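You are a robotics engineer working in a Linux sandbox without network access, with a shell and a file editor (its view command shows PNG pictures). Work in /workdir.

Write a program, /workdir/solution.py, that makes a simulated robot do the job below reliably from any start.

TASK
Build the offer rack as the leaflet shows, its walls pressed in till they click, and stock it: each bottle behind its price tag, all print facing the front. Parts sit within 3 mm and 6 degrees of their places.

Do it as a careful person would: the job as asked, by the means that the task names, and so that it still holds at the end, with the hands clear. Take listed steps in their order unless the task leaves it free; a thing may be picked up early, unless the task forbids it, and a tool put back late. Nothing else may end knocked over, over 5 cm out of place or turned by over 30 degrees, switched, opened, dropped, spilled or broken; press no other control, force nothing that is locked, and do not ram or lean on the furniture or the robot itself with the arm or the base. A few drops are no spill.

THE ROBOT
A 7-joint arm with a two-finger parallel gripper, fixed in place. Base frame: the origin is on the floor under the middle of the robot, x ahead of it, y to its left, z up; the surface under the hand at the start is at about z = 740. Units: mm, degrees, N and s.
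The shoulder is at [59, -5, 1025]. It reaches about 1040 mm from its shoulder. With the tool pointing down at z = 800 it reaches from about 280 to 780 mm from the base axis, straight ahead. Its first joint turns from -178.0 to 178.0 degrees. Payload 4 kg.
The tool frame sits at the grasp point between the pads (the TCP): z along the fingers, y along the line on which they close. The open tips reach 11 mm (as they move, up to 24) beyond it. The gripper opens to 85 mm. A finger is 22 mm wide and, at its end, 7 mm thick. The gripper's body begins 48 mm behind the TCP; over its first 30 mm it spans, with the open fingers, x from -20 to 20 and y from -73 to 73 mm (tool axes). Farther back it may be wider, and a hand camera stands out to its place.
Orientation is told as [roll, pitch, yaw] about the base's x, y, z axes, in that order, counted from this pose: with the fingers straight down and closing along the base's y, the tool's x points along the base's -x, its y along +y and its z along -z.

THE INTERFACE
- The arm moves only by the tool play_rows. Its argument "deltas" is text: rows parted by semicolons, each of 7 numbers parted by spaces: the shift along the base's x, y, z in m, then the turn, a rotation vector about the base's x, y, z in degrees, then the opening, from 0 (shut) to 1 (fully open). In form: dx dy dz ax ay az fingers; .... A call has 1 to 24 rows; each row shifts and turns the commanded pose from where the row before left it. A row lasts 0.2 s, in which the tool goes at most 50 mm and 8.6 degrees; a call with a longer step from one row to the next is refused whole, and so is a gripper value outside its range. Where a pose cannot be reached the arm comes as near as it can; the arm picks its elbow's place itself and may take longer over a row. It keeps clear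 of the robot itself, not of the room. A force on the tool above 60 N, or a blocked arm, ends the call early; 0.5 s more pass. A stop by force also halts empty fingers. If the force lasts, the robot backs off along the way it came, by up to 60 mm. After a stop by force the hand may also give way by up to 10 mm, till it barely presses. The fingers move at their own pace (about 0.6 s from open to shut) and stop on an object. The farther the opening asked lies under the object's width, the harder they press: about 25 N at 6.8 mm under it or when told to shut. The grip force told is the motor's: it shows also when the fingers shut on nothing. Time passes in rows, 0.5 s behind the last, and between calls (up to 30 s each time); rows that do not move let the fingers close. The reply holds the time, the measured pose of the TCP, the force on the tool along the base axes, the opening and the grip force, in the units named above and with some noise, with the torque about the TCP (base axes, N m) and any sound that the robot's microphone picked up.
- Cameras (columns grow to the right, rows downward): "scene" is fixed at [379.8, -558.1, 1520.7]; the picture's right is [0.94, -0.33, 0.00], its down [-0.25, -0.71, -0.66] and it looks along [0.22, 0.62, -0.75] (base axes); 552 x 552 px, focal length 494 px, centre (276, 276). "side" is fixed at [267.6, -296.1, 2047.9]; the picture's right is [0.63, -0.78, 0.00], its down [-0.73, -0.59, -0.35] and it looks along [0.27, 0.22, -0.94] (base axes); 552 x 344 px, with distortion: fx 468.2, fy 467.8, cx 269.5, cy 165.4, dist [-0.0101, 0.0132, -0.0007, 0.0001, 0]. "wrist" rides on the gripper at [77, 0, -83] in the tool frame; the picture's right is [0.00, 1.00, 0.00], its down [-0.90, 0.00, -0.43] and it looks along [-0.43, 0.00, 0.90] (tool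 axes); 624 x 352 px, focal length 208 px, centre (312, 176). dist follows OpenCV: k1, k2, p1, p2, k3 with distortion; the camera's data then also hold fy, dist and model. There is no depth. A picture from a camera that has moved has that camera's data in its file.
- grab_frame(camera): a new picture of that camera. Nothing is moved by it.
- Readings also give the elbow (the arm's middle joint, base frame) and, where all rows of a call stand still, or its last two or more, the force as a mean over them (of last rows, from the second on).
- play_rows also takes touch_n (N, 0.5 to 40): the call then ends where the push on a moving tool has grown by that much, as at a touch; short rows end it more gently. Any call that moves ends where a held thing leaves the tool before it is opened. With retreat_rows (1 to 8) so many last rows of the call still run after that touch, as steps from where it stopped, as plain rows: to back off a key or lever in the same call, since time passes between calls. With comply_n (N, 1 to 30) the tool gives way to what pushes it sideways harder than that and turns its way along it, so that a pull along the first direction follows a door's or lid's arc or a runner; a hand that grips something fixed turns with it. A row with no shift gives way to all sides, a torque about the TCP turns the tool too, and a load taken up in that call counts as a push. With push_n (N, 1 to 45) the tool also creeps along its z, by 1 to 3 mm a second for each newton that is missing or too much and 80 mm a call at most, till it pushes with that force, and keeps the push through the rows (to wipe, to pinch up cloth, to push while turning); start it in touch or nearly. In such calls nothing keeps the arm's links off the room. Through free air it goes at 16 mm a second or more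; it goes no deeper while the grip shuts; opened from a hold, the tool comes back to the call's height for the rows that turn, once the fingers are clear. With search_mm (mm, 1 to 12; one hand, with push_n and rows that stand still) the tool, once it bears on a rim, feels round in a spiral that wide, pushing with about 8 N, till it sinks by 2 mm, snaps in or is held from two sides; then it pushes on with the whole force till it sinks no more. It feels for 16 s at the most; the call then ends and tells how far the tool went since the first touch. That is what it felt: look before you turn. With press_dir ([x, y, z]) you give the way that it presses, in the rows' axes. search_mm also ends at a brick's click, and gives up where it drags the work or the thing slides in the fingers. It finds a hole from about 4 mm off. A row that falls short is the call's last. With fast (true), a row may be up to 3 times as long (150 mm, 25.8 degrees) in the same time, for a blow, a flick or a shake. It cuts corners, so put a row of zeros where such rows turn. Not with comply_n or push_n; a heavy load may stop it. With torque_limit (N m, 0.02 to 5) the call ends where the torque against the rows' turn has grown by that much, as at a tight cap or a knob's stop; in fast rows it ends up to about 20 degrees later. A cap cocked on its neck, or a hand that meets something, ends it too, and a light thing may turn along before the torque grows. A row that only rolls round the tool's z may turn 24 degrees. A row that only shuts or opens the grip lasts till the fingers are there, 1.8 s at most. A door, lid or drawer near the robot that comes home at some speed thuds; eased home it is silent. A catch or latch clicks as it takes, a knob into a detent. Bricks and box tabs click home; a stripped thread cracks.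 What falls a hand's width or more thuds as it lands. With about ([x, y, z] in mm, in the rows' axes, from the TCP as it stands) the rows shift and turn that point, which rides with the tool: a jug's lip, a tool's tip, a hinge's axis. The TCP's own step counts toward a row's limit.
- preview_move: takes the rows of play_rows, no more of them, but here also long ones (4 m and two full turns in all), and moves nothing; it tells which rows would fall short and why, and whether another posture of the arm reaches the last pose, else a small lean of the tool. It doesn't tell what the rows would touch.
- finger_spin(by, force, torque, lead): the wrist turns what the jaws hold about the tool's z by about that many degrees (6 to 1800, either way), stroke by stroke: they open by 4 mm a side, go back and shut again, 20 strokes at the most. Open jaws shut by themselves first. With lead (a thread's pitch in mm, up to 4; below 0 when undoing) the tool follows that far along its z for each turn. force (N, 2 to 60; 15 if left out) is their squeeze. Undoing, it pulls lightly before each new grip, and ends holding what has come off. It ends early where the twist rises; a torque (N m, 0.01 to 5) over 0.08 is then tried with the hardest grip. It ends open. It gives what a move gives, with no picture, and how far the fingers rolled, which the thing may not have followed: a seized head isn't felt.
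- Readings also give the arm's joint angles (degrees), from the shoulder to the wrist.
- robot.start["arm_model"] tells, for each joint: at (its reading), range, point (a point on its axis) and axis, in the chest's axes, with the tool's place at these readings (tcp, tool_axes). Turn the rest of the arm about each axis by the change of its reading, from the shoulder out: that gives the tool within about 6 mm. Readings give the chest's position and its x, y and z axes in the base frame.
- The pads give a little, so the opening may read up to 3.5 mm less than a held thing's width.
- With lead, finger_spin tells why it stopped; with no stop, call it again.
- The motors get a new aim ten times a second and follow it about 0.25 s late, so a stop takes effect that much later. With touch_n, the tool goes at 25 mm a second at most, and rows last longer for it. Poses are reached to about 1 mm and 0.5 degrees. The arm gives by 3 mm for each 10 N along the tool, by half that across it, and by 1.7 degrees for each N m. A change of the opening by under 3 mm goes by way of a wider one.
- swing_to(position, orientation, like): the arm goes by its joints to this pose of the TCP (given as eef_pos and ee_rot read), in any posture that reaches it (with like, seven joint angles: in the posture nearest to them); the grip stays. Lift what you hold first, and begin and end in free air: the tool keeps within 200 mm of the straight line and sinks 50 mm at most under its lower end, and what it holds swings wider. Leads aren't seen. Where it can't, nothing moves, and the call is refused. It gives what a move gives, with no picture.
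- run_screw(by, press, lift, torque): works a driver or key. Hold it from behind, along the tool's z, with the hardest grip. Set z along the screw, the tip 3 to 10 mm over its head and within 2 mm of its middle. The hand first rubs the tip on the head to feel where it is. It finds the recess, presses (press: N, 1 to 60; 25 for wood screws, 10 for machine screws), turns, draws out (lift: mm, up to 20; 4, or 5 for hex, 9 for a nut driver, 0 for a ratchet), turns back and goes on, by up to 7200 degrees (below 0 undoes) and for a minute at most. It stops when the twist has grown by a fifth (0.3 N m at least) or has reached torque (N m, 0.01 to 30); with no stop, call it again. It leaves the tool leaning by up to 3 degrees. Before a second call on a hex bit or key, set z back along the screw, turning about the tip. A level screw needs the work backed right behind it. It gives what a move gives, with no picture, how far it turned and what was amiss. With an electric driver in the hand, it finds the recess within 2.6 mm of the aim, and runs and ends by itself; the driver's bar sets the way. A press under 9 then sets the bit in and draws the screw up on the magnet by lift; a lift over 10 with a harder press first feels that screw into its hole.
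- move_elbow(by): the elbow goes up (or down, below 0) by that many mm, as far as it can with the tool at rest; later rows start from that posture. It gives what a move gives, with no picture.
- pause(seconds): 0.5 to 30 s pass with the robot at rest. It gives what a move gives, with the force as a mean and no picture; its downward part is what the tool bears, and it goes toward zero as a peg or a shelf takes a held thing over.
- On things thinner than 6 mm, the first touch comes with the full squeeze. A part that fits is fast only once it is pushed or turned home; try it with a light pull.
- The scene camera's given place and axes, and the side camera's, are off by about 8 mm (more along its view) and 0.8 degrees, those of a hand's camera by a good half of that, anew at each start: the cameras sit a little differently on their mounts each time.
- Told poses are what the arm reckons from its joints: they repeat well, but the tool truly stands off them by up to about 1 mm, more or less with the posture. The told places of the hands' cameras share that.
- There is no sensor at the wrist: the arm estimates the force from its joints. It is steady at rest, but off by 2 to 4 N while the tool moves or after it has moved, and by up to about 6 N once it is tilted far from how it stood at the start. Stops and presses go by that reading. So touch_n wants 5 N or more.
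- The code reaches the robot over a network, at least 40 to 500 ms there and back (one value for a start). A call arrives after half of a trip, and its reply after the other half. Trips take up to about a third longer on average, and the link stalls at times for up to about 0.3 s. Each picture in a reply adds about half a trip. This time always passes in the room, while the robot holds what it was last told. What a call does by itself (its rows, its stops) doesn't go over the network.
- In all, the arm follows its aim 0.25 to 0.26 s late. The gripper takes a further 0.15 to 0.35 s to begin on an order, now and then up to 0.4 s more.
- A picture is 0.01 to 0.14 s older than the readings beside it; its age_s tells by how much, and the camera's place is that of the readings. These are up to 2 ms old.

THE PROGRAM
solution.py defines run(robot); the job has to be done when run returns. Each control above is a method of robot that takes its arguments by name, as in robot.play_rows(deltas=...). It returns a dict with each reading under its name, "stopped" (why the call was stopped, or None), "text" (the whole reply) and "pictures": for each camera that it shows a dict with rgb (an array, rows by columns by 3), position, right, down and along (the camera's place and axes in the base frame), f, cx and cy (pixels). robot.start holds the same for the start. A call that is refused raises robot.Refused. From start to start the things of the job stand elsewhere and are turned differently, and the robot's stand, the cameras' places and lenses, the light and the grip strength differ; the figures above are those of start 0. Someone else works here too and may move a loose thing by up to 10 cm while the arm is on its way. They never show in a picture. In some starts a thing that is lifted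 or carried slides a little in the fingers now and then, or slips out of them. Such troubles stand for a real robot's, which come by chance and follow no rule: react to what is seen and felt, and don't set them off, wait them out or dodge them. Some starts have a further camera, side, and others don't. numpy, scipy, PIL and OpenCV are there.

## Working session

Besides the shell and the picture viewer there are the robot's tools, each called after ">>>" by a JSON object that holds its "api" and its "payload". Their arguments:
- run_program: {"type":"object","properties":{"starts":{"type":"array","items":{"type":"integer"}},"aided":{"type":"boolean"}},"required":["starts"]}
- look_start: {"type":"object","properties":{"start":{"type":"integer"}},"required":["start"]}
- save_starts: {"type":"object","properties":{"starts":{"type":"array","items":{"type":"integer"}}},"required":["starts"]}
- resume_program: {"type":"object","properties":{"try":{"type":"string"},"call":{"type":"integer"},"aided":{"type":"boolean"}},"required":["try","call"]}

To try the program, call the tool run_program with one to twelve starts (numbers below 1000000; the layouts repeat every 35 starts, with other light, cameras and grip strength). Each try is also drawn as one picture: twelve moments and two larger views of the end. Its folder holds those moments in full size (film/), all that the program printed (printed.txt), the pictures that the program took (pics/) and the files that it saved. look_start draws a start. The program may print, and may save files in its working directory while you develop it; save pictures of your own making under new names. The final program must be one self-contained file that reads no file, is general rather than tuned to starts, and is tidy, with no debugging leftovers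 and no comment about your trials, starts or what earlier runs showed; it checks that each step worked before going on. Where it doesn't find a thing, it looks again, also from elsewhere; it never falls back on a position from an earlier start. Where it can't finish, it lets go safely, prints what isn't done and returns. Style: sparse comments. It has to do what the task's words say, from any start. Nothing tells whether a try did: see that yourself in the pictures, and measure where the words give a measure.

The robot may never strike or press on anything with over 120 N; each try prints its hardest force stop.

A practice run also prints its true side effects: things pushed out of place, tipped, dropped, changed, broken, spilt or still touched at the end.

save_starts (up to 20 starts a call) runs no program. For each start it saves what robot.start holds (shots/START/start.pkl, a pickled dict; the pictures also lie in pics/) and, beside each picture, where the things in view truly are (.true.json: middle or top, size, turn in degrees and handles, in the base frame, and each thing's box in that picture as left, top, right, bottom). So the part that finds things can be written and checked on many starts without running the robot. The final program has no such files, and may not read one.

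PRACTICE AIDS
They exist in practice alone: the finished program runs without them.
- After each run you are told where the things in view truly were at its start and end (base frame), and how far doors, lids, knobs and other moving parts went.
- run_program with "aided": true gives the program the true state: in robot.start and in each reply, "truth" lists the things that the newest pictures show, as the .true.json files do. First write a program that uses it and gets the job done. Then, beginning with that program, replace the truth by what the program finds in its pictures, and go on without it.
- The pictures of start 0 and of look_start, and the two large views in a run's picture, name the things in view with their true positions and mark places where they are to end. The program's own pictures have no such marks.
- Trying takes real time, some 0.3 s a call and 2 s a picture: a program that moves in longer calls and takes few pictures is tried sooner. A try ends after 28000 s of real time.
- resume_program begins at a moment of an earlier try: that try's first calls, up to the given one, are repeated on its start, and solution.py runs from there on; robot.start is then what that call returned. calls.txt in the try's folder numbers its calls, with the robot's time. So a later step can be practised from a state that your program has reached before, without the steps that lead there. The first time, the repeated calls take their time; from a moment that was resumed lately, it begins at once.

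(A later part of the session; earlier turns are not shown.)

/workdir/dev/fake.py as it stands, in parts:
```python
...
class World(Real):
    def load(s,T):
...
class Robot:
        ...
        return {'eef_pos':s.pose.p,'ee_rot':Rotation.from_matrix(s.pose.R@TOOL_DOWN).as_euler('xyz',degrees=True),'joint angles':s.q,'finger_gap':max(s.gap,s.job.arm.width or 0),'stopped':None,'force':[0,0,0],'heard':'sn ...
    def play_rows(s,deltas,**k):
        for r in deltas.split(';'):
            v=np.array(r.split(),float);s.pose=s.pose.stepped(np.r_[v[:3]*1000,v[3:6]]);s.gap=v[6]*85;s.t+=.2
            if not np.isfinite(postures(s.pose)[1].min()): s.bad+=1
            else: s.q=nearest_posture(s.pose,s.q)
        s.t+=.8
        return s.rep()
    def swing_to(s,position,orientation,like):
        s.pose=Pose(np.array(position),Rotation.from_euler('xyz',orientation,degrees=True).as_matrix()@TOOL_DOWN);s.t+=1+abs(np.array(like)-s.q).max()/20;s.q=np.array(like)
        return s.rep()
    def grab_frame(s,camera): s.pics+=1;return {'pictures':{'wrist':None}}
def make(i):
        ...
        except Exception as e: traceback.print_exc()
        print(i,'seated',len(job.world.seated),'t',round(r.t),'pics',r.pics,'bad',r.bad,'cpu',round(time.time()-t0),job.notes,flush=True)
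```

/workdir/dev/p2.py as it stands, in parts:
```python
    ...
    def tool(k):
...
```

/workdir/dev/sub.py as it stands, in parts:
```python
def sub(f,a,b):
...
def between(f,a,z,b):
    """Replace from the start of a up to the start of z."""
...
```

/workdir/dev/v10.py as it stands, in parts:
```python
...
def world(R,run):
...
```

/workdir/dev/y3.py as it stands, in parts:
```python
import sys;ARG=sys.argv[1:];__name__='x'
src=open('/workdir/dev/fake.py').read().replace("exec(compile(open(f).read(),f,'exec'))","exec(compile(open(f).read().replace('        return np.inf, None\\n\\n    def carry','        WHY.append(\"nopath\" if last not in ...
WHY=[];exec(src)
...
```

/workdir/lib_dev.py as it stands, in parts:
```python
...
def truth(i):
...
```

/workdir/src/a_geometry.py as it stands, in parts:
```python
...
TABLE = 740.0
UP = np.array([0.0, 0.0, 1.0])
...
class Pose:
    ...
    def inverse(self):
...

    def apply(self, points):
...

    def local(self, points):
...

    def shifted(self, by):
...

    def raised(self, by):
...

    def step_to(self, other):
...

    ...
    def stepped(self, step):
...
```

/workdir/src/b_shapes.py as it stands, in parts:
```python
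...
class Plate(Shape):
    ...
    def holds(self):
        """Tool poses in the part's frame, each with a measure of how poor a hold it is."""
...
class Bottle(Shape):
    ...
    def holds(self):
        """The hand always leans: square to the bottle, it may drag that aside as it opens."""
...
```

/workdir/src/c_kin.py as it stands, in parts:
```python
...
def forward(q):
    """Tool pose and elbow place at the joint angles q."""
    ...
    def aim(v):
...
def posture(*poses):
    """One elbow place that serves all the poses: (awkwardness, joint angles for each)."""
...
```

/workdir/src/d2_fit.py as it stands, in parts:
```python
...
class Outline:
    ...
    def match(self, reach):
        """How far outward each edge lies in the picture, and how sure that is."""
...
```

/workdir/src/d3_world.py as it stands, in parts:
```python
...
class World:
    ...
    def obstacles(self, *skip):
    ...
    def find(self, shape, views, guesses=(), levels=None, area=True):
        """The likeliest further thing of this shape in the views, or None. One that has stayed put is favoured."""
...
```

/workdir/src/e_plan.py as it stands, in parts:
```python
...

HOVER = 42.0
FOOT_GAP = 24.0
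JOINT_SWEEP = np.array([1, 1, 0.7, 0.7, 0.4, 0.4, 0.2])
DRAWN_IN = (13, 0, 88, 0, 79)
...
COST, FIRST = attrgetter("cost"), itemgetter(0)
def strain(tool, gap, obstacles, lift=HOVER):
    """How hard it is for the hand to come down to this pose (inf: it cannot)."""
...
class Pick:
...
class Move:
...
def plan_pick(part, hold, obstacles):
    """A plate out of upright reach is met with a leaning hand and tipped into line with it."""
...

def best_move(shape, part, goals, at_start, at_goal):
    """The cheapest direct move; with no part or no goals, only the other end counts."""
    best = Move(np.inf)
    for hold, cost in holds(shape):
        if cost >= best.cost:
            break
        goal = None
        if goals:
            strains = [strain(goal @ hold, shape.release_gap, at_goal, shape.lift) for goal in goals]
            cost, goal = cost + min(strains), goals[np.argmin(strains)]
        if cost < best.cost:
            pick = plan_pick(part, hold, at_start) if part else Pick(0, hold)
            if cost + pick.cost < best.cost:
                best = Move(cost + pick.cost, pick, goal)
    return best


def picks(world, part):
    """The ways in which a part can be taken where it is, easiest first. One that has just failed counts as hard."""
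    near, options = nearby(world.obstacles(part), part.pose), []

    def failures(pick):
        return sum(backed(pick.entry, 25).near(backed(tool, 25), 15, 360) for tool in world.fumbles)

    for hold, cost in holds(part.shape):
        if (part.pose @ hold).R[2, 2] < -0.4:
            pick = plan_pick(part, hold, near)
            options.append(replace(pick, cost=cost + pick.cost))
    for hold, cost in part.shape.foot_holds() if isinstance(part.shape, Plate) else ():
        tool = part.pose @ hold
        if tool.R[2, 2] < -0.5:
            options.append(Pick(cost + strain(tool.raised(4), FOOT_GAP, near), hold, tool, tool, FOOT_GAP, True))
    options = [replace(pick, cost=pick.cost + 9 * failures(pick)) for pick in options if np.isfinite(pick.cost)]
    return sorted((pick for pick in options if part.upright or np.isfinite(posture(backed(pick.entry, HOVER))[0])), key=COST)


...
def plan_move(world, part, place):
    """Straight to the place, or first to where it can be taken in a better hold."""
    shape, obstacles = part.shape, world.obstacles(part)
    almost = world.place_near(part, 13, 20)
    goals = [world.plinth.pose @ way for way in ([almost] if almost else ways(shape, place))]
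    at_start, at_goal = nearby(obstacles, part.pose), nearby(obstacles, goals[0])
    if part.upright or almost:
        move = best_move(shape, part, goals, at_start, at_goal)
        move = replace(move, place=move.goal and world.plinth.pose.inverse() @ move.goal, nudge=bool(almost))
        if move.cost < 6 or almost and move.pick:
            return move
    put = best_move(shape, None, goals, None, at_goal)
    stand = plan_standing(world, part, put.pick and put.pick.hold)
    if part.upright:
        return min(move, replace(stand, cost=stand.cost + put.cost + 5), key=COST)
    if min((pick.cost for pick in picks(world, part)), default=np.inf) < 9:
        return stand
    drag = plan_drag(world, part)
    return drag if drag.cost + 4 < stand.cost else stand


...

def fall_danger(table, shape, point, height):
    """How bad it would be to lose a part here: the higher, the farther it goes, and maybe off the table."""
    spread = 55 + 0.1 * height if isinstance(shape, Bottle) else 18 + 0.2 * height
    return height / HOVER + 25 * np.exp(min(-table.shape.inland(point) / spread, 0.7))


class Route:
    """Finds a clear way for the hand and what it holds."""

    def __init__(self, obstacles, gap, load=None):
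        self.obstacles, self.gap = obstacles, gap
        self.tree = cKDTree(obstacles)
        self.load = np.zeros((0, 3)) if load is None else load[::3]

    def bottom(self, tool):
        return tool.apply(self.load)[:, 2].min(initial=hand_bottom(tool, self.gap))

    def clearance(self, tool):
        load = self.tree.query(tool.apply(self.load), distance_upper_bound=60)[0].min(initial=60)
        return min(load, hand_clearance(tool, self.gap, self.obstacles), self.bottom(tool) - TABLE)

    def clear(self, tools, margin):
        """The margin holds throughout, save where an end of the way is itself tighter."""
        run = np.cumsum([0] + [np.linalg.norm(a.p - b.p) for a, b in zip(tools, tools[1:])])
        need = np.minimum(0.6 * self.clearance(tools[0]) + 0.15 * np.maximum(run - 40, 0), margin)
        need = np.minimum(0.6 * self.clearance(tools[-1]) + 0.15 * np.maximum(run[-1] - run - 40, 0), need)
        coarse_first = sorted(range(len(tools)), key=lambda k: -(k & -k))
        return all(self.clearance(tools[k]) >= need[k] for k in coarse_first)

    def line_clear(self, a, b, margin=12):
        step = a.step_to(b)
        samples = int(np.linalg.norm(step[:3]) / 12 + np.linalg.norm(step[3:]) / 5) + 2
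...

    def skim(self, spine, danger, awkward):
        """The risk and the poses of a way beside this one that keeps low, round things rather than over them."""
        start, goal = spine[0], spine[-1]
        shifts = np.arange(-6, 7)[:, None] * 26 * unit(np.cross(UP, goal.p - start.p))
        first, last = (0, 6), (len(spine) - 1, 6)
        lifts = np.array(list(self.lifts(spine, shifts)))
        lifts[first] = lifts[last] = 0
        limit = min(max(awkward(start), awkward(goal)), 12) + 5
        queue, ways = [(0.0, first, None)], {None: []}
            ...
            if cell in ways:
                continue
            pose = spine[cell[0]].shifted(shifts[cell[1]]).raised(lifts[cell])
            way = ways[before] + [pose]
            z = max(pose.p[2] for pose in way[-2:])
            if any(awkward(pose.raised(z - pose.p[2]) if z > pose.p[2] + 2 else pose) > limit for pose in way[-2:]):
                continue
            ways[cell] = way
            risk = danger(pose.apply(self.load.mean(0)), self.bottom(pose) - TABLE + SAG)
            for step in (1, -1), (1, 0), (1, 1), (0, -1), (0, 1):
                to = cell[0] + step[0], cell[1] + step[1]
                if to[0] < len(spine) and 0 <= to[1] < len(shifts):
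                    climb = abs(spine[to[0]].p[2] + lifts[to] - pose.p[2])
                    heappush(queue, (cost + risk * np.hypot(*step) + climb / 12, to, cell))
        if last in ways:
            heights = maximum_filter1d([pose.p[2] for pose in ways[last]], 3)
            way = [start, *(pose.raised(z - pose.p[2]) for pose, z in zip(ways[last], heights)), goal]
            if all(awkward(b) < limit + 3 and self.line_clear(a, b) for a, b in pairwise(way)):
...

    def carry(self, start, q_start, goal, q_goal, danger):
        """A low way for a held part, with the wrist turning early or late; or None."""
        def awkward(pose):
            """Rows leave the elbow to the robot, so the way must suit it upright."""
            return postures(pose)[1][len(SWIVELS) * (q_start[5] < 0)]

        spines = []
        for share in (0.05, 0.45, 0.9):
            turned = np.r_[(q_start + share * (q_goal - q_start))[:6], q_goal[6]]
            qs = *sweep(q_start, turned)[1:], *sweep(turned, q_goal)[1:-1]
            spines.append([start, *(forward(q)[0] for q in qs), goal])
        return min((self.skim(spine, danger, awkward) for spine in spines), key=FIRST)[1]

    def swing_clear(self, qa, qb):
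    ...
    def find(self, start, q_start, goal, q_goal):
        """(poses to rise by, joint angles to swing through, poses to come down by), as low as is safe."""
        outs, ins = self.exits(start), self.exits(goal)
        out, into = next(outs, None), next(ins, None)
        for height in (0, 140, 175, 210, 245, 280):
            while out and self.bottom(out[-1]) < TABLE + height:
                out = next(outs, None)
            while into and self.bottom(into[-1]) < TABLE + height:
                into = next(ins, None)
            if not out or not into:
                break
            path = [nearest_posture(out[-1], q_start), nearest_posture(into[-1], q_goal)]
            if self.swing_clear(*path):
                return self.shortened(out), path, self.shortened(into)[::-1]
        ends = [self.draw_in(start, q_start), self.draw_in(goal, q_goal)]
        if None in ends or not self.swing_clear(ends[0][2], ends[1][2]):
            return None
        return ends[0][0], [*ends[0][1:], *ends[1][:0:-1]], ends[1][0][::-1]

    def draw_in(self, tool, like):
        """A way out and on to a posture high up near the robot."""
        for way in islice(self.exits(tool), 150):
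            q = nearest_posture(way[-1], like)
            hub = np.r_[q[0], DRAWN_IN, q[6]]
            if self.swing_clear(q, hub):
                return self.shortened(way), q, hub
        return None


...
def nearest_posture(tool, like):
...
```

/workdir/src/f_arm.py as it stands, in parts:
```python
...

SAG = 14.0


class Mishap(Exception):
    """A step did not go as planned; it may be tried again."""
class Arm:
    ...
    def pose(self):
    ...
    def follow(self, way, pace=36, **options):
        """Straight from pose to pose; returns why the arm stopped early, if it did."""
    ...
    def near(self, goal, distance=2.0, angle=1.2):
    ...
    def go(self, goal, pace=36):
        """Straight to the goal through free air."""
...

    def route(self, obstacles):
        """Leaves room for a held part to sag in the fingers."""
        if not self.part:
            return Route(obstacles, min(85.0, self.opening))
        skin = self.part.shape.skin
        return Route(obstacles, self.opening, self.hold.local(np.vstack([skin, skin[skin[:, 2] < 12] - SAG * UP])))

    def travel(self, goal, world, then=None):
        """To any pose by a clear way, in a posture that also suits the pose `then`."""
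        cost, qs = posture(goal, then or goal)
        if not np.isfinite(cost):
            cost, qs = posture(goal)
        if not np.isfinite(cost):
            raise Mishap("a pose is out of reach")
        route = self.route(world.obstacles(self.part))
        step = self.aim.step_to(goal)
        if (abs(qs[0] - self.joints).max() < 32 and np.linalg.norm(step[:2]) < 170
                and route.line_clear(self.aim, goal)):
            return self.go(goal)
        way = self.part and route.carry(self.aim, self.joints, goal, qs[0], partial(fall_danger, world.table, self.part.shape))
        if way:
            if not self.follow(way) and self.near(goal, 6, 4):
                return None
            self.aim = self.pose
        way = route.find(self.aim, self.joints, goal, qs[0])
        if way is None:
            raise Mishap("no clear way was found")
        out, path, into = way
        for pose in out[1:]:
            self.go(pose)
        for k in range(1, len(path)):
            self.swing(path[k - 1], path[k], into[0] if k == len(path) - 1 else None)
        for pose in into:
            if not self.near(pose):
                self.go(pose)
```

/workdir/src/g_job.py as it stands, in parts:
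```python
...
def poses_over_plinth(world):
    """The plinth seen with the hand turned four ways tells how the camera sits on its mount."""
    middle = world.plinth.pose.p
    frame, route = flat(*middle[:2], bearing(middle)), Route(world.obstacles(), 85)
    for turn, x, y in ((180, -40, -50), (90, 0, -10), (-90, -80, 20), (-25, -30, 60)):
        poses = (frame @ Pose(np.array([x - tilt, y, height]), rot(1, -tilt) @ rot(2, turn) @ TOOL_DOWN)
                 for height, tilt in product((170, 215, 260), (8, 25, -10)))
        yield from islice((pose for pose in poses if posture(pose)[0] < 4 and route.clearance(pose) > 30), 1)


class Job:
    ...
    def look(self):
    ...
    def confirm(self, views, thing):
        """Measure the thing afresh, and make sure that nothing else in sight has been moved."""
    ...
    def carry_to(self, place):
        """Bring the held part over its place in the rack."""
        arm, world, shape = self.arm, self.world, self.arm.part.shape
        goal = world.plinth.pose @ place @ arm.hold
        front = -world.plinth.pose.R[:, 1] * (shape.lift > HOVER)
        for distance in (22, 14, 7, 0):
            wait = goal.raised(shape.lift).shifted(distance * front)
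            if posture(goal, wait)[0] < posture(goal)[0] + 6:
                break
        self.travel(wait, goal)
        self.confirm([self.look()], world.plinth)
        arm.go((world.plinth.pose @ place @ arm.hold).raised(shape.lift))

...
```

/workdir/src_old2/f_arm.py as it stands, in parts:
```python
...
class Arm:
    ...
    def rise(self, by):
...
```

```bash
cd /workdir && cat > dev/c2.py <<'E'
"""The carries that went by swings."""
import sys,glob,re,os,numpy as np
for run in sorted(r for a in sys.argv[1:] for r in glob.glob(f'/workdir/runs/{a}*')):
    held=None
    for line in open(run+'/log.txt'):
        if line.startswith('# took'): held=line[7:].strip();L=[]
        elif held and (line.startswith('# MISHAP') and 'slipped' in line or 'let_go' in line or 'PIC' in line or 'approach' in line):
            if any(' swing<' in l for l in L):
                print(os.path.basename(run),held)
                for l in L:
                    m=re.match(r'(\d+) t\S+ (\S+) .*?(\[[-\d., ]+\]) (\[[-\d., ]+\]) F.* (q\[.*)',l)
                    print('    ',m[1],m[2][:28],np.round(eval(m[3])).astype(int).tolist(),np.round(eval(m[4])).astype(int).tolist(),m[5][:90].strip())
            held=None
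        elif held and line[0].isdigit() and ' t' in line[:8]: L.append(line)
E
python3 dev/c2.py 018 019
```

```text
018_start140 divider lean 8 cost 0.0 gap 22 foot False tipped False
     258 follow<withdraw<perform<adva [586, 365, 830] [0, -8, -2] q[36, 52, -2, 67, 8, 56, 137]
     259 follow<go<travel<travel [586, 366, 1057] [0, -8, -2] q[36, 45, -3, 38, 7, 91, 141]
     260 swing<travel<travel<carry_to [521, 28, 1066] [0, -8, -8] q[-23, 19, -38, 84, 15, 73, 155] thud the held thing left the tool
018_start143 header board lean 8 cost 3.6 gap 32 foot False tipped True
     35 follow<withdraw<perform<adva [680, 357, 948] [-18, -8, 96] q[31, 47, 2, 57, -1, 57, -115]
     36 follow<travel<travel<carry_t [629, 340, 982] [-4, 6, -175] q[23, 48, -19, 47, 14, 79, -32]
     37 follow<travel<travel<carry_t [561, 316, 965] [0, -8, -174] q[24, 50, -20, 46, 11, 92, -31]
     38 follow<go<travel<travel [561, 316, 1041] [0, -8, -174] q[26, 51, -19, 30, 11, 107, -30]
     39 swing<travel<travel<carry_to [560, 316, 1041] [0, -8, -174] q[30, 50, -1, 31, -3, 107, -25]
     40 follow<go<travel<travel [560, 316, 966] [0, -8, -174] q[30, 49, -1, 46, -2, 92, -25]
018_start144 header board lean 32 cost 0.8 gap 22 foot False tipped False
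     35 follow<withdraw<perform<adva [543, 582, 954] [0, 32, -67] q[38, 66, -2, 20, -29, 85, 75]
     36 follow<go<travel<travel [519, 553, 1067] [0, 32, -67] q[37, 58, -3, 16, -28, 96, 70]
     37 swing<travel<travel<carry_to [516, 368, 1068] [0, 32, -67] q[21, 37, -4, 59, -30, 85, 92] thud
018_start144 divider lean 90 cost 1.8 gap 24 foot True tipped False
     324 follow<withdraw<perform<adva [397, 620, 810] [-5, 0, 58] q[57, 74, -38, 27, 41, 86, 164]
     325 follow<go<travel<travel [360, 553, 1039] [-5, 0, 58] q[55, 53, -40, 30, 36, 103, 165]
     327 swing<swing<travel<travel<st [295, 269, 998] [-54, -15, -115] q[11, 41, -21, 85, -24, 98, 32]
     329 swing<swing<swing<travel<tra [318, 238, 1059] [25, -80, 93] q[-11, 35, -10, 113, -55, 94, -35]
     330 swing<swing<swing<travel<tra [433, 123, 1088] [90, 0, -30] q[-33, 28, 1, 140, -86, 91, -101]
     331 follow<go<travel<travel [417, 158, 859] [90, 0, -30] q[-29, 78, 0, 138, -91, 90, -55]
018_start144 lutein bottle lean 20 cost 0.0 gap 60 foot False tipped False
     573 follow<withdraw<perform<adva [476, 84, 872] [0, -20, 106] q[-2, 32, 0, 103, -24, 54, -57]
     574 follow<go<travel<travel [476, 83, 1099] [0, -20, 105] q[-1, 18, 3, 78, -19, 90, -70]
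     575 swing<travel<travel<carry_to [537, 333, 1097] [0, -4, -161] q[34, 45, -3, 29, 1, 109, -16]
     576 follow<go<travel<travel [538, 332, 946] [0, -20, -160] q[32, 62, -4, 26, -2, 111, -14]
018_start144 lutein bottle lean 10 cost 0.1 gap 60 foot False tipped False
     606 follow<withdraw<perform<adva [581, 106, 871] [0, -10, 5] q[-2, 36, -22, 94, 21, 44, 156]
     607 follow<go<travel<travel [581, 107, 985] [0, -10, 5] q[-5, 29, -26, 84, 17, 61, 160]
     608 swing<travel<travel<carry_to [567, 336, 983] [0, -10, -115] q[36, 54, 0, 33, 5, 102, 30]
     609 follow<go<travel<travel [599, 356, 945] [0, -10, -115] q[36, 65, 0, 16, 5, 108, 30]
018_start162 iron bottle lean 30 cost 0.9 gap 60 foot False tipped False
     297 follow<withdraw<perform<adva [600, -82, 871] [0, -30, -13] q[-31, 34, -34, 114, 77, 22, 104]
     298 follow<go<travel<travel [600, -80, 1100] [0, -30, -13] q[-54, 24, -68, 90, 40, 56, 145]
     299 swing<travel<travel<carry_to [554, 175, 1098] [0, -30, -93] q[33, 43, -1, 41, 27, 112, 60]
     300 follow<go<travel<travel [589, 186, 945] [0, -30, -93] q[32, 52, -2, 51, 26, 95, 52]
018_start163 divider lean 16 cost 0.0 gap 22 foot False tipped False
     199 follow<withdraw<perform<adva [420, -121, 915] [0, -16, 140] q[-22, 29, 1, 96, -5, 70, -14]
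     200 follow<travel<travel<carry_t [537, 23, 830] [0, -16, 161] q[-3, 47, -4, 80, -2, 69, -18]
     201 follow<travel<travel<carry_t [570, 170, 871] [0, -16, 176] q[12, 51, -7, 62, 0, 82, -21]
     202 follow<go<travel<travel [568, 170, 938] [0, -16, 176] q[12, 48, -7, 56, -1, 92, -21]
     203 follow<go<travel<travel [569, 170, 946] [0, -16, 176] q[13, 47, -7, 55, 0, 92, -22]
     204 swing<travel<travel<carry_to [569, 171, 937] [0, -16, 176] q[15, 48, 0, 56, -5, 92, -19]
     205 follow<go<travel<travel [568, 171, 870] [0, -16, 176] q[15, 51, 0, 62, -5, 82, -18]
     206 follow<go<travel<travel [566, 171, 868] [0, -16, 176] q[15, 51, 0, 63, -5, 82, -18]
     207 follow<go<travel<travel [564, 171, 865] [0, -17, 176] q[16, 52, 0, 62, -5, 83, -18]
019_start140 iron bottle lean 30 cost 0.4 gap 60 foot False tipped False
     332 follow<withdraw<perform<adva [726, -121, 871] [0, -30, -9] q[9, 45, 34, 89, -53, 30, -137]
     333 follow<go<travel<travel [725, -122, 1175] [0, -30, -9] q[11, 34, 50, 51, -35, 75, -162]
     334 swing<travel<travel<carry_to [540, 15, 1175] [0, -30, -9] q[86, 14, 100, 90, -17, 63, -175] thud, thud, thud, thud
019_start147 iron bottle lean 20 cost 0.0 gap 60 foot False tipped False
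     464 follow<withdraw<perform<adva [628, -18, 872] [0, -20, -171] q[0, 60, 1, 42, 2, 97, 10]
     465 follow<go<travel<travel [628, -19, 1100] [0, -4, -171] q[-2, 43, 0, 34, 1, 108, 11]
     466 swing<travel<travel<carry_to [609, 235, 1098] [0, -4, -126] q[24, 50, -2, 20, 3, 114, 30]
     467 follow<go<travel<travel [609, 236, 945] [0, -20, -126] q[28, 63, 2, 22, 8, 112, 28]
019_start147 lutein bottle lean 30 cost 0.0 gap 60 foot False tipped False
     569 follow<withdraw<perform<adva [674, 100, 871] [0, -30, 43] q[-4, 40, -4, 92, -36, 31, -108]
     570 follow<go<travel<travel [674, 100, 1023] [0, -30, 43] q[2, 29, 4, 80, -29, 52, -122]
     572 swing<swing<travel<travel<ca [630, 199, 1025] [-10, -3, 151] q[17, 38, 5, 56, -13, 81, -41]
     573 swing<swing<travel<travel<ca [557, 267, 1060] [0, -14, -111] q[35, 48, 11, 32, 1, 111, 42]
     574 follow<go<travel<travel [557, 267, 946] [0, -30, -111] q[39, 63, 13, 28, 7, 114, 39]
019_start148 iron bottle lean 20 cost 0.6 gap 60 foot False tipped False
     649 follow<withdraw<perform<adva [430, 152, 872] [0, -20, 23] q[74, 31, 72, 132, -69, 37, -108]
     650 follow<go<travel<travel [431, 152, 1023] [0, -20, 23] q[100, 25, 107, 115, -40, 59, -135]
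     651 swing<travel<travel<carry_to [418, 215, 1023] [0, -20, 23] q[104, 32, 105, 113, -43, 62, -142] thud
019_start163 iron bottle lean 90 cost 8.8 gap 60 foot False tipped False
     529 follow<withdraw<perform<adva [682, -314, 819] [15, 0, 153] q[-20, 69, 0, 32, 15, 81, -9]
     530 follow<go<travel<travel [665, -263, 1009] [15, 0, 153] q[-16, 60, 2, 17, 14, 105, -6]
     534 swing<swing<swing<swing<trav [639, -281, 995] [33, -16, 175] q[-8, 59, 8, 31, 29, 99, 15]
     535 swing<swing<swing<swing<trav [620, -299, 1015] [43, -42, -166] q[-1, 57, 12, 47, 45, 93, 36]
     536 swing<swing<swing<travel<tra [627, -288, 1098] [-93, -66, 0] q[16, 54, 27, 76, 73, 80, 79]
     537 swing<swing<travel<travel<st [575, -161, 1052] [-130, 90, 5] q[50, 50, 56, 135, 131, 53, 163]
     538 follow<go<travel<travel [575, -161, 861] [-120, 90, 14] q[42, 81, 39, 127, 118, 62, 144]
019_start163 lutein bottle lean 30 cost 0.2 gap 60 foot False tipped False
     606 follow<withdraw<perform<adva [630, 27, 871] [0, 30, 157] q[-1, 35, -18, 105, 64, 30, -88]
     607 follow<go<travel<travel [631, 27, 986] [0, 30, 157] q[-10, 26, -30, 96, 46, 45, -68]
     608 swing<travel<travel<carry_to [544, 202, 1022] [0, 22, -4] q[12, 50, -18, 40, 3, 111, 151]
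     609 follow<go<travel<travel [544, 202, 946] [0, 30, -3] q[11, 58, -18, 39, 2, 110, 152]
```

```bash
cd /workdir && python3 - <<'E'
s=open('dev/fake.py').read()
s=s.replace("""    def play_rows(s,deltas,**k):
        for r in deltas.split(';'):
            v=np.array(r.split(),float);s.pose=s.pose.stepped(np.r_[v[:3]*1000,v[3:6]]);s.gap=v[6]*85;s.t+=.2
""","""    risk=0;high=0
    def expose(s,pose,dt):
        a=s.job.arm
        if a.part:
            skin=(pose@a.hold.inverse()).apply(a.part.shape.skin);s.risk+=dt*5*(fall_danger(s.job.world.table,a.part.shape,skin.mean(0),max(0,skin[:,2].min()-TABLE)))
    def play_rows(s,deltas,**k):
        for r in deltas.split(';'):
            v=np.array(r.split(),float);s.pose=s.pose.stepped(np.r_[v[:3]*1000,v[3:6]]);s.gap=v[6]*85;s.t+=.2
            if not k: s.expose(s.pose,.2)
""")
s=s.replace("""    def swing_to(s,position,orientation,like):
""","""    def swing_to(s,position,orientation,like):
        if s.job.arm.part: s.job.notes.append(f'SWING {s.job.arm.part.shape.name[:6]} {position[2]:.0f}')
        for q in np.linspace(s.q,like,10): s.expose(forward(q)[0],(1+abs(np.array(like)-s.q).max()/20)/10)
""")
s=s.replace("'bad',r.bad,","'bad',r.bad,'risk',round(r.risk),")
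open('dev/fake.py','w').write(s)
E
cat > dev/fk.sh <<'E'
#!/bin/bash
cd /workdir; export OMP_NUM_THREADS=1; python3 dev/fake.py $(seq 0 2 34) > /tmp/fa.txt 2>&1 & python3 dev/fake.py $(seq 1 2 34) >/tmp/fb.txt 2>&1; wait; cat /tmp/fa.txt /tmp/fb.txt | grep -v 'rack is built' | sort -n | cut -c1-220 > /tmp/fake_$1.txt; cat /tmp/fake_$1.txt; awk '{r+=$11;c+=$13}END{print r/NR,c/NR}' /tmp/fake_$1.txt
E
chmod +x dev/fk.sh; dev/fk.sh base
```

```text
Still running in the background as job /tmp/bash_jobs.1000/cb621a23964e (pid 10502).
```

```bash
cd /workdir && cat > /tmp/e.py <<'E'
exec(open('/workdir/dev/sub.py').read())
between('e_plan','def best_move(','def picks(','''def best_move(shape, part, goals, at_start, at_goal, shunned=()):
    """The cheapest direct move that is unlike the shunned ones; with no part, only the goal's end counts."""
    best = Move(np.inf)
    for (hold, cost), goal in product(holds(shape), goals):
        if cost >= best.cost:
            break
        if not any(goal is move.goal and hold.near(move.pick.hold, np.inf, 35) for move in shunned):
            cost += strain(goal @ hold, shape.release_gap, at_goal, shape.lift)
            if cost < best.cost:
                pick = plan_pick(part, hold, at_start) if part else Pick(0, hold)
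                best = min(best, Move(cost + pick.cost, pick, goal), key=COST)
    return best


def waiting_pose(world, shape, goal):
    """Where the hand arrives over the rack: a bottle a little before its place, clear of the header board."""
    front = -world.plinth.pose.R[:, 1] * (shape.lift > HOVER)
    poses = [goal.raised(shape.lift).shifted(distance * front) for distance in (22, 14, 7, 0)]
    return next((pose for pose in poses if posture(goal, pose)[0] < posture(goal)[0] + 6), poses[-1])


def safest_move(world, part, goals, at_start, at_goal):
    """Of the easiest direct moves, one in which the part can be carried low."""
    costs = {}
    while len(costs) < 8:
        move = best_move(part.shape, part, goals, at_start, at_goal, costs)
        if move.cost >= min(costs.values(), default=np.inf):
            break
        start, goal = move.pick.closing, move.goal @ move.pick.hold
        ends = [(pose, posture(pose, low)[1][0]) for pose, low in ((start.raised(HOVER), start), (waiting_pose(world, part.shape, goal), goal))]
        risk, _ = Route(world, part.shape.width, part, move.pick.hold).carry(*ends[0], *ends[1])
        costs[move] = move.cost + min(risk / 40, 5)
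    return min(costs, key=costs.get, default=move)


''')
sub('e_plan','''        move = best_move(shape, part, goals, at_start, at_goal)
''','''        move = best_move(shape, part, goals, at_start, at_goal) if almost else safest_move(world, part, goals, at_start, at_goal)
''')
between('e_plan','def fall_danger(','    def bottom(self','''class Route:
    """Finds a clear way for the hand and what it holds, with room for that to sag in the fingers."""

    def __init__(self, world, gap, part=None, hold=None):
        self.obstacles, self.table, self.gap, self.part = world.obstacles(part), world.table, gap, part
        self.tree = cKDTree(self.obstacles)
        self.load = np.zeros((0, 3))
        if part:
            skin = part.shape.skin
            self.load = hold.local(np.vstack([skin, skin[skin[:, 2] < 12] - SAG * UP]))[::3]

    def danger(self, tool):
        """How bad it would be to lose the part here: the higher, the farther it goes, and maybe off the table."""
        height, inland = self.bottom(tool) - TABLE + SAG, self.table.shape.inland(tool.apply(self.load.mean(0)))
        spread = 55 + 0.1 * height if isinstance(self.part.shape, Bottle) else 18 + 0.2 * height
        return height / HOVER + 25 * np.exp(min(-inland / spread, 0.7))

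''')
sub('e_plan','def skim(self, spine, danger, awkward)','def skim(self, spine, awkward)')
sub('e_plan','''            risk = danger(pose.apply(self.load.mean(0)), self.bottom(pose) - TABLE + SAG)
''','''            risk = self.danger(pose)
''')
sub('e_plan','''    def carry(self, start, q_start, goal, q_goal, danger):
        """A low way for a held part, with the wrist turning early or late; or None."""''','''    def carry(self, start, q_start, goal, q_goal):
        """The risk and the poses of a low way for the held part, with the wrist turning early or late."""''')
sub('e_plan','''self.skim(spine, danger, awkward) for spine in spines), key=FIRST)[1]''','''self.skim(spine, awkward) for spine in spines), key=FIRST)''')
sub('e_plan','''            path = [nearest_posture(out[-1], q_start), nearest_posture(into[-1], q_goal)]
''','''            path = [nearest_posture(out[-1], q_start) if out[1:] else q_start, nearest_posture(into[-1], q_goal)]
''')
sub('e_plan','''            q = nearest_posture(way[-1], like)
''','''            q = nearest_posture(way[-1], like) if way[1:] else like
''')
sub('e_plan','''HOVER = 42.0
''','''HOVER = 42.0
SAG = 14.0
''')
sub('f_arm','''SAG = 14.0


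''','''
''')
between('f_arm','    def route(self, obstacles)','    def travel(','')
between('f_arm','''        route = self.route(''','''        for k in range(1, len(path)):''','''        route = Route(world, min(85.0, self.opening), self.part, self.hold)
        step = self.aim.step_to(goal)
        if (abs(qs[0] - self.joints).max() < 32 and np.linalg.norm(step[:2]) < 170
                and route.line_clear(self.aim, goal)):
            return self.go(goal)
        if way := self.part and route.carry(self.aim, self.joints, goal, qs[0])[1]:
            if not self.follow(way) and self.near(goal, 10, 6):
                return self.go(goal)
            self.aim = self.pose
        path, into = self.rise(route, goal, qs[0])
''')
sub('f_arm','''    def travel(self''','''    def rise(self, route, goal, q_goal):
        """Go up till the swing is clear from the posture that the arm has truly taken; returns the rest of the way."""
        for _ in range(5):
            way = route.find(self.aim, self.joints, goal, q_goal)
            if way is None:
                break
            out, path, into = way
            for pose in out[1:]:
                self.go(pose)
            if not out[1:] or abs(self.joints - path[0]).max() < 8:
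                return path, into
            if route.swing_clear(self.joints, path[1]):
                return [self.joints, *path[1:]], into
        raise Mishap("no clear way was found")

    def travel(self''')
sub('g_job','Route(world.obstacles(), 85)','Route(world, 85)')
between('g_job','''        goal = world.plinth.pose @ place @ arm.hold
        front =''','''        self.confirm([self.look()], world.plinth)
        arm.go((world''','''        goal = world.plinth.pose @ place @ arm.hold
        self.travel(waiting_pose(world, shape, goal), goal)
''')
E
cat dev/sub.py; cat /tmp/bash_jobs.1000/cb621a23964e/rc
```

```text
def sub(f,a,b):
    f='/workdir/src/'+f+'.py';s=open(f).read();assert s.count(a)==1,(f,a,s.count(a));open(f,'w').write(s.replace(a,b))
def between(f,a,z,b):
    """Replace from the start of a up to the start of z."""
    f='/workdir/src/'+f+'.py';s=open(f).read();assert s.count(a)==1,(f,a,s.count(a));i=s.index(a);j=s.index(z,i+1) if z else len(s);open(f,'w').write(s[:i]+b+s[j:])
0
```

```bash
cd /workdir && cat /tmp/bash_jobs.1000/cb621a23964e/stdout; grep -E '^(3[5-9]|4[01]) ' runs/018_start143/log.txt | cut -c1-200; grep -E '^(199|20[0-9]) ' runs/018_start163/log.txt | cut -c1-200
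```

```text
0 seated 11 t 833 pics 78 bad 0 risk 3734 cpu 33 ['SWING iron b 1065', 'SWING iron b 1065', 'SWING iron b 1021']
1 seated 11 t 829 pics 78 bad 0 risk 1034 cpu 30 ['header pick 7']
2 seated 11 t 759 pics 78 bad 0 risk 1244 cpu 39 ['header pick 5', 'lutein pick 5']
3 seated 11 t 722 pics 78 bad 0 risk 1307 cpu 34 []
4 seated 11 t 783 pics 78 bad 0 risk 1755 cpu 34 ['SWING header 1080', 'SWING lutein 1098', 'SWING lutein 984']
5 seated 11 t 806 pics 78 bad 0 risk 921 cpu 29 []
6 seated 11 t 852 pics 81 bad 0 risk 1291 cpu 36 ['front  pick 5', 'stand lutein']
7 seated 11 t 854 pics 80 bad 1 risk 1517 cpu 68 ['SWING iron b 1098', 'SWING lutein 1059']
8 seated 11 t 738 pics 78 bad 0 risk 1497 cpu 31 []
9 seated 11 t 680 pics 78 bad 0 risk 1027 cpu 30 []
10 seated 11 t 839 pics 78 bad 0 risk 1949 cpu 34 ['SWING iron b 1098']
11 seated 11 t 741 pics 78 bad 0 risk 1407 cpu 31 []
12 seated 11 t 773 pics 78 bad 0 risk 994 cpu 32 ['lutein pick 6']
13 seated 11 t 790 pics 78 bad 0 risk 1755 cpu 31 ['SWING iron b 1098', 'SWING lutein 1135']
14 seated 11 t 742 pics 78 bad 0 risk 915 cpu 32 ['iron p pick 6']
15 seated 11 t 828 pics 81 bad 0 risk 1966 cpu 33 ['header pick 9', 'SWING divide 1091', 'lutein pick 4', 'stand lutein']
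16 seated 11 t 758 pics 78 bad 0 risk 734 cpu 19 []
17 seated 11 t 753 pics 78 bad 0 risk 1060 cpu 27 ['lutein pick 10']
18 seated 11 t 762 pics 78 bad 0 risk 978 cpu 26 []
19 seated 11 t 875 pics 80 bad 0 risk 2213 cpu 37 ['SWING iron b 1059']
20 seated 11 t 740 pics 78 bad 0 risk 799 cpu 21 []
21 seated 11 t 798 pics 78 bad 0 risk 2351 cpu 44 ['SWING divide 1053', 'divide pick 4', 'SWING divide 1053']
22 seated 11 t 758 pics 78 bad 0 risk 1325 cpu 28 ['SWING iron b 1097']
23 seated 11 t 852 pics 78 bad 0 risk 1131 cpu 32 ['SWING lutein 1021']
24 seated 11 t 811 pics 78 bad 0 risk 1658 cpu 36 ['header pick 5', 'front  pick 5', 'iron p pick 5', 'SWING iron p 986', 'SWING lutein 949']
25 seated 11 t 740 pics 78 bad 0 risk 947 cpu 30 []
26 seated 11 t 711 pics 78 bad 0 risk 810 cpu 25 []
27 seated 11 t 830 pics 78 bad 0 risk 1761 cpu 37 ['SWING lutein 984']
28 seated 11 t 878 pics 86 bad 0 risk 1842 cpu 55 ['header pick 5', 'SWING divide 938', 'stand iron b', 'stand lutein']
29 seated 11 t 799 pics 78 bad 0 risk 2012 cpu 33 ['SWING divide 1053', 'SWING lutein 984']
30 seated 11 t 707 pics 78 bad 0 risk 1070 cpu 31 ['iron b pick 5', 'SWING lutein 1022']
31 seated 11 t 770 pics 78 bad 0 risk 1114 cpu 35 []
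32 seated 11 t 818 pics 81 bad 0 risk 1921 cpu 34 ['stand lutein']
33 seated 11 t 689 pics 78 bad 0 risk 2617 cpu 29 ['SWING divide 1014']
34 seated 11 t 801 pics 78 bad 0 risk 905 cpu 28 []
1473.17 33.2571
35 t136.3 follow<withdraw<perform<advance  [679.8, 357.0, 948.1] [-18.1, -7.7, 95.8] F[0.9, -0.1, -0.7] g2.7/31.7 q[31, 47, 2, 57, -1, 57, -115]  
36 t142.6 follow<travel<travel<carry_to<perform  [628.6, 339.9, 982.1] [-4.2, 6.5, -174.6] F[-0.6, -0.1, -1.9] g2.7/31.3 q[23, 48, -19, 47, 14, 79, -32]  
37 t146.0 follow<travel<travel<carry_to<perform  [560.6, 316.1, 965.4] [-0.1, -7.7, -173.8] F[1.1, 0.5, 2.3] g2.7/32.7 q[24, 50, -20, 46, 11, 92, -31]  
38 t147.3 follow<go<travel<travel  [560.6, 316.0, 1040.6] [0.0, -8.2, -173.8] F[0.0, -1.6, -1.7] g2.7/31.9 q[26, 51, -19, 30, 11, 107, -30]  
39 t149.1 swing<travel<travel<carry_to<perform  [560.5, 315.7, 1041.4] [0.0, -8.0, -173.7] F[1.1, -1.7, -0.1] g2.7/31.6 q[30, 50, -1, 31, -3, 107, -25]  
40 t150.3 follow<go<travel<travel  [560.2, 316.2, 965.6] [0.0, -8.2, -173.8] F[-0.5, 0.4, 2.1] g2.7/32.2 q[30, 49, -1, 46, -2, 92, -25]  
41 PIC
199 t451.9 follow<withdraw<perform<advance  [419.9, -121.3, 914.9] [0.1, -15.8, 140.1] F[-1.1, -0.6, 0.5] g4.0/37.0 q[-22, 29, 1, 96, -5, 70, -14]  
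200 t458.6 follow<travel<travel<carry_to<perform  [536.7, 22.8, 829.6] [0.1, -16.2, 161.0] F[-1.1, 0.2, 1.1] g4.0/36.8 q[-3, 47, -4, 80, -2, 69, -18]  
201 t462.7 follow<travel<travel<carry_to<perform  [569.6, 169.7, 871.1] [-0.1, -15.5, 176.1] F[-3.4, -2.6, 15.9] g4.3/37.0 q[12, 51, -7, 62, 0, 82, -21]  
202 t463.9 follow<go<travel<travel  [568.1, 169.8, 938.3] [-0.3, -16.3, 176.2] F[-1.0, -1.2, 0.6] g4.3/37.0 q[12, 48, -7, 56, -1, 92, -21]  
203 t464.7 follow<go<travel<travel  [569.0, 170.5, 946.3] [0.2, -15.6, 176.0] F[-1.9, -1.4, -0.2] g4.3/36.6 q[13, 47, -7, 55, 0, 92, -22]  
204 t465.8 swing<travel<travel<carry_to<perform  [568.6, 170.8, 937.2] [-0.1, -16.1, 176.1] F[-1.4, -0.5, 0.0] g4.0/37.1 q[15, 48, 0, 56, -5, 92, -19]  
205 t467.0 follow<go<travel<travel  [568.3, 170.6, 870.3] [-0.1, -15.7, 176.1] F[-6.1, -2.9, 16.4] g4.0/37.2 q[15, 51, 0, 62, -5, 82, -18]  
206 t467.7 follow<go<travel<travel  [566.0, 171.2, 867.5] [0.0, -15.9, 176.1] F[-12.6, -4.4, 27.6] g4.0/36.9 q[15, 51, 0, 63, -5, 82, -18]  
207 t468.5 follow<go<travel<travel  [564.1, 171.3, 864.8] [0.2, -16.9, 176.5] F[-21.3, -3.1, 34.2] g4.0/37.6 q[16, 52, 0, 62, -5, 83, -18]  
208 PIC
209 t469.5 follow<go<carry_to<perform  [550.7, 170.7, 849.5] [-0.1, -15.4, 176.1] F[-5.7, -1.6, 11.1] g4.0/36.6 q[16, 50, 0, 69, -5, 76, -18]  
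```

```bash
cd /workdir && python3 - <<'E'
import pickle
R=pickle.load(open('runs/018_start143/rec2.pkl','rb'))
for k in (36,37,38): print(R[k][1]['stopped'],repr(R[k][1]['text'][:700]))
E
sed -n '/def travel/,/^$/p' src_old6/f_arm.py; sed -n 30,62p runs/018_start143/log.txt | cut -c1-170 | tail -22
```

```text
None "t: 142.6\neef_pos: [628.6, 339.9, 982.1]\nee_rot: [-4.2, 6.5, -174.6]\nforce: [-0.6, -0.1, -1.9]\nwrist_torque: [0.07, 0.13, 0.29]\nfinger_gap: 2.7\ngrasp_force: 31.3\njoint angles: [23.4, 48.4, -19.2, 46.6, 14.1, 79.0, -31.6]\nelbow: [350.1, 119.0, 1305.0]\njoints allow a turn about the tool's z of: [160.0, -220.0]\nchest position: [0.0, -0.1, 1024.8]\nchest axes: [[1.0, 0.0, 0.0], [0.0, 1.0, 0.0], [0.0, 0.0, 1.0]]"
None "t: 146.0\neef_pos: [560.6, 316.1, 965.4]\nee_rot: [-0.1, -7.7, -173.8]\nforce: [1.1, 0.5, 2.3]\nmean force: [0.2, 0.22, 1.37]\nwrist_torque: [-0.02, 0.12, 0.08]\nfinger_gap: 2.7\ngrasp_force: 32.7\njoint angles: [23.5, 50.3, -19.7, 46.1, 11.0, 92.1, -31.3]\nelbow: [358.0, 123.0, 1295.1]\njoints allow a turn about the tool's z of: [160.0, -220.0]\nchest position: [0.0, -0.1, 1024.8]\nchest axes: [[1.0, 0.0, 0.0], [0.0, 1.0, 0.0], [0.0, 0.0, 1.0]]"
None "t: 147.3\neef_pos: [560.6, 316.0, 1040.6]\nee_rot: [0.0, -8.2, -173.8]\nforce: [0.0, -1.6, -1.7]\nwrist_torque: [0.17, 0.28, 0.13]\nfinger_gap: 2.7\ngrasp_force: 31.9\njoint angles: [25.8, 51.0, -18.8, 30.4, 10.6, 107.0, -30.1]\nelbow: [356.0, 137.1, 1291.0]\njoints allow a turn about the tool's z of: [150.0, -210.0]\nchest position: [0.1, 0.0, 1024.8]\nchest axes: [[1.0, 0.0, -0.0001], [0.0, 1.0, -0.0001], [0.0001, 0.0001, 1.0]]"
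    def travel(self, goal, world, then=None):
        """To any pose by a clear way, in a posture that also suits the pose `then`."""
        cost, qs = posture(goal, then or goal)
        if not np.isfinite(cost):
            cost, qs = posture(goal)
        if not np.isfinite(cost):
            raise Mishap("a pose is out of reach")
        route = self.route(world.obstacles(self.part))
        step = self.aim.step_to(goal)
        if (abs(qs[0] - self.joints).max() < 32 and np.linalg.norm(step[:2]) < 170
                and route.line_clear(self.aim, goal)):
            return self.go(goal)
        way = self.part and route.carry(self.aim, self.joints, goal, qs[0], world.table.shape)
        if way:
            if not self.follow(way) and self.near(goal, 6, 4):
                return None
            self.aim = self.pose
        way = route.find(self.aim, self.joints, goal, qs[0])
        if way is None:
            raise Mishap("no clear way was found")
        out, path, into = way
        for pose in out[1:]:
            self.go(pose)
        for k in range(1, len(path)):
            self.swing(path[k - 1], path[k], into[0] if k == len(path) - 1 else None)
        for pose in into:
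            if not self.near(pose):
                self.go(pose)
#   plinth at [567, 253, 751] e[-0.4, 0.5, 0.0] yaw 0.4 tilt 0/0 
#   leaflet [26.0, -849.0, -0.0] 
#   leaflet [-1.0, -23.0, -0.0] 
#   header board at [733, 362, 834] e[-0.7, 1.3, -0.0] yaw 0.1 tilt 0/0 
#   lutein bottle at [637, -64, 782] e[-1.1, 0.5, 0.5] yaw -0.6 tilt 0/0 
#   lutein bottle at [543, 19, 782] e[-0.7, 0.7, 0.5] yaw 5.4 tilt 0/0 
#   iron bottle at [749, 3, 782] e[-1.3, 1.0, 0.5] yaw -1.3 tilt 0/0 
#   iron bottle at [508, 106, 782] e[-0.8, 0.1, 0.5] yaw 1.2 tilt 0/0 
#   front fence at [634, 492, 762] e[0.3, 0.4, 0.0] yaw -0.1 tilt 0/0 
#   divider at [509, 542, 768] e[0.1, 2.2, -0.0] yaw 1.3 tilt 0/0 
#   divider at [515, 450, 768] e[-0.5, 0.7, -0.0] yaw -0.7 tilt 0/0 
#   divider at [526, 387, 768] e[-0.1, 1.5, -0.0] yaw 0.1 tilt 0/0 
#   lutein price tag at [411, 179, 758] e[-0.6, 0.1, 0.0] yaw -0.7 tilt 0/0 
#   iron price tag at [435, -60, 758] e[-0.8, 0.4, 0.0] yaw 0.8 tilt 0/0
21 t104.4 swing<travel<travel<views_from<examine  [567.9, 354.6, 933.5] [-20.6, -7.6, 97.0] F[-0.5, 0.0, -1.0] g85.0/0.1 q[38, 33, 2, 86, 4, 39, -124]  
22 PIC
23 t113.3 swing<travel<travel<views_from<examine  [758.8, 241.0, 982.6] [9.7, 19.8, -127.6] F[-1.3, -0.3, -0.8] g85.0/0.0 q[17, 48, -1, 49, -3, 61, 34]  
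24 PIC
# confirm 2 header board at [733, 362, 834] e[-0.8, 1.2, -0.0] yaw 0.6 tilt 0/0
# examined 2 header board at [733, 362, 834] e[-0.8, 1.2, -0.0] yaw 0.6 tilt 0/0
25 t116.1 grip<take  [758.7, 241.0, 982.5] [9.7, 19.8, -127.6] F[-0.9, -0.5, -0.4] g31.6/0.0 q[17, 48, -1, 49, -3, 61, 34]  
26 t124.3 swing<travel<travel<take  [732.0, 359.8, 991.3] [-18.1, -7.7, 96.3] F[-0.7, 0.7, -1.7] g31.6/0.1 q[29, 55, 2, 32, -2, 73, -112]  
```

```bash
cd /workdir && ls runs/018_start143/; grep -E '^3[5-9]' runs/018_start143/calls.txt | cut -c1-1500
```

```text
calls.txt
film
film.png
log.txt
pics
printed.txt
rec2.pkl
snap.pkl
solution.py
35 136.3 s play_rows
36 142.6 s play_rows
37 146.0 s play_rows
38 147.3 s play_rows
39 149.1 s swing_to
350 823.5 s play_rows
351 824.7 s play_rows
352 826.2 s play_rows
353 830.6 s play_rows
354 830.8 s grab_frame
355 831.8 s play_rows
356 833.5 s play_rows
357 834.9 s play_rows
358 836.6 s play_rows
359 837.9 s play_rows
360 839.4 s play_rows
361 840.8 s play_rows
362 842.7 s swing_to
363 843.7 s play_rows
364 845.3 s play_rows
365 845.5 s grab_frame
366 850.2 s swing_to
367 850.3 s grab_frame
368 853.1 s play_rows
369 862.0 s swing_to
370 863.3 s play_rows
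371 863.5 s grab_frame
372 864.6 s play_rows
373 867.4 s swing_to
374 868.4 s play_rows
375 868.5 s grab_frame
376 871.7 s play_rows
377 873.1 s play_rows
378 873.3 s grab_frame
379 874.3 s play_rows
380 876.4 s play_rows
381 877.8 s play_rows
382 879.0 s play_rows
383 880.3 s play_rows
384 881.7 s play_rows
385 887.9 s play_rows
386 890.4 s play_rows
387 890.5 s grab_frame
388 891.5 s play_rows
389 893.1 s play_rows
390 894.5 s play_rows
391 896.2 s play_rows
392 897.5 s play_rows
393 898.9 s play_rows
394 900.6 s play_rows
395 902.2 s play_rows
396 902.3 s grab_frame
397 905.0 s swing_to
398 905.1 s grab_frame
399 911.9 s swing_to
```

```bash
cd /workdir && sed -n '/    def travel(self, goal, world/,/^$/p; /    def follow/,/^$/p; /    def skim/,/^$/p' runs/018_start143/solution.py | head -80; sed -n '/def carry_to/,/^$/p' runs/018_start143/solution.py; grep -n -B2 -A2 '^3[78] ' runs/018_start143/log.txt | cut -c1-120
```

```text
    def skim(self, spine, table, awkward):
        """The risk and the poses of a way beside this one that keeps low, round things rather than over them."""
        start, goal = spine[0], spine[-1]
        shifts = np.arange(-6, 7)[:, None] * 26 * unit(np.cross(UP, goal.p - start.p))
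        first, last = (0, 6), (len(spine) - 1, 6)
        lifts = np.array(list(self.lifts(spine, shifts)))
        lifts[first] = lifts[last] = 0
        limit = min(max(awkward(start), awkward(goal)), 12) + 5
        queue, ways = [(0.0, first, None)], {None: []}
        while queue and last not in ways:
            cost, cell, before = heappop(queue)
            if cell in ways:
                continue
            pose = spine[cell[0]].shifted(shifts[cell[1]]).raised(lifts[cell])
            way = ways[before] + [pose]
            z = max(pose.p[2] for pose in way[-2:])
            if any(awkward(pose.raised(z - pose.p[2]) if z > pose.p[2] + 2 else pose) > limit for pose in way[-2:]):
                continue
            ways[cell] = way
            edge = table.inland(pose.apply(self.load.mean(0)))
            risk = (self.bottom(pose) - TABLE + SAG) / HOVER + np.clip(90 - edge, 0, 120) / 25
            for step in (1, -1), (1, 0), (1, 1), (0, -1), (0, 1):
                to = cell[0] + step[0], cell[1] + step[1]
                if to[0] < len(spine) and 0 <= to[1] < len(shifts):
                    climb = abs(spine[to[0]].p[2] + lifts[to] - pose.p[2])
                    heappush(queue, (cost + risk * np.hypot(*step) + climb / 12, to, cell))
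        if last in ways:
            heights = maximum_filter1d([pose.p[2] for pose in ways[last]], 3)
            way = [start, *(pose.raised(z - pose.p[2]) for pose, z in zip(ways[last], heights)), goal]
            if all(awkward(b) < limit + 3 and self.line_clear(a, b) for a, b in pairwise(way)):
                return cost, way[1:]
        return np.inf, None

    def follow(self, way, pace=36, **options):
        """Straight from pose to pose; returns why the arm stopped early, if it did."""
        steps = []
        for a, b in pairwise([self.aim, *way]):
            step = a.step_to(b)
            rows = int(max(np.linalg.norm(step[:3]) / pace, np.linalg.norm(step[3:]) / min(pace, 8))) + 1
            steps += [step / rows] * rows
        for k in range(0, len(steps), 24):
            self.aim = reduce(Pose.stepped, steps[k:k + 24], self.aim)
            if self.rows(steps[k:k + 24], **options) or not self.near(self.aim, 12, 6):
                self.aim = self.pose
                return self.reply["stopped"] or "fell short"
        return None

    def travel(self, goal, world, then=None):
        """To any pose by a clear way, in a posture that also suits the pose `then`."""
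        cost, qs = posture(goal, then or goal)
        if not np.isfinite(cost):
            cost, qs = posture(goal)
        if not np.isfinite(cost):
            raise Mishap("a pose is out of reach")
        route = self.route(world.obstacles(self.part))
        step = self.aim.step_to(goal)
        if (abs(qs[0] - self.joints).max() < 32 and np.linalg.norm(step[:2]) < 170
                and route.line_clear(self.aim, goal)):
            return self.go(goal)
        way = self.part and route.carry(self.aim, self.joints, goal, qs[0], world.table.shape)
        if way:
            if not self.follow(way) and self.near(goal, 6, 4):
                return None
            self.aim = self.pose
        way = route.find(self.aim, self.joints, goal, qs[0])
        if way is None:
            raise Mishap("no clear way was found")
        out, path, into = way
        for pose in out[1:]:
            self.go(pose)
        for k in range(1, len(path)):
            self.swing(path[k - 1], path[k], into[0] if k == len(path) - 1 else None)
        for pose in into:
            if not self.near(pose):
                self.go(pose)

    def carry_to(self, place):
        """Bring the held part over its place in the rack."""
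        arm, world, shape = self.arm, self.world, self.arm.part.shape
        goal = world.plinth.pose @ place @ arm.hold
        front = -world.plinth.pose.R[:, 1] * (shape.lift > HOVER)
        for distance in (22, 14, 7, 0):
            wait = goal.raised(shape.lift).shifted(distance * front)
            if posture(goal, wait)[0] < posture(goal)[0] + 6:
                break
        self.travel(wait, goal)
        self.confirm([self.look()], world.plinth)
        arm.go((world.plinth.pose @ place @ arm.hold).raised(shape.lift))

74-36 t142.6 follow<travel<travel<carry_to<perform  [628.6, 339.9, 982.1] [-4.2, 6.5, -174.6] F[-0.6, -0.1, -1.9] g2.7/3
75-# DROP header board play_rows row 6 of 12 hold lean 8 from [669.0, 356.0, 816.0]
76:37 t146.0 follow<travel<travel<carry_to<perform  [560.6, 316.1, 965.4] [-0.1, -7.7, -173.8] F[1.1, 0.5, 2.3] g2.7/32.
77:38 t147.3 follow<go<travel<travel  [560.6, 316.0, 1040.6] [0.0, -8.2, -173.8] F[0.0, -1.6, -1.7] g2.7/31.9 q[26, 51, 
78-39 t149.1 swing<travel<travel<carry_to<perform  [560.5, 315.7, 1041.4] [0.0, -8.0, -173.7] F[1.1, -1.7, -0.1] g2.7/31
79-40 t150.3 follow<go<travel<travel  [560.2, 316.2, 965.6] [0.0, -8.2, -173.8] F[-0.5, 0.4, 2.1] g2.7/32.2 q[30, 49, -1
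```

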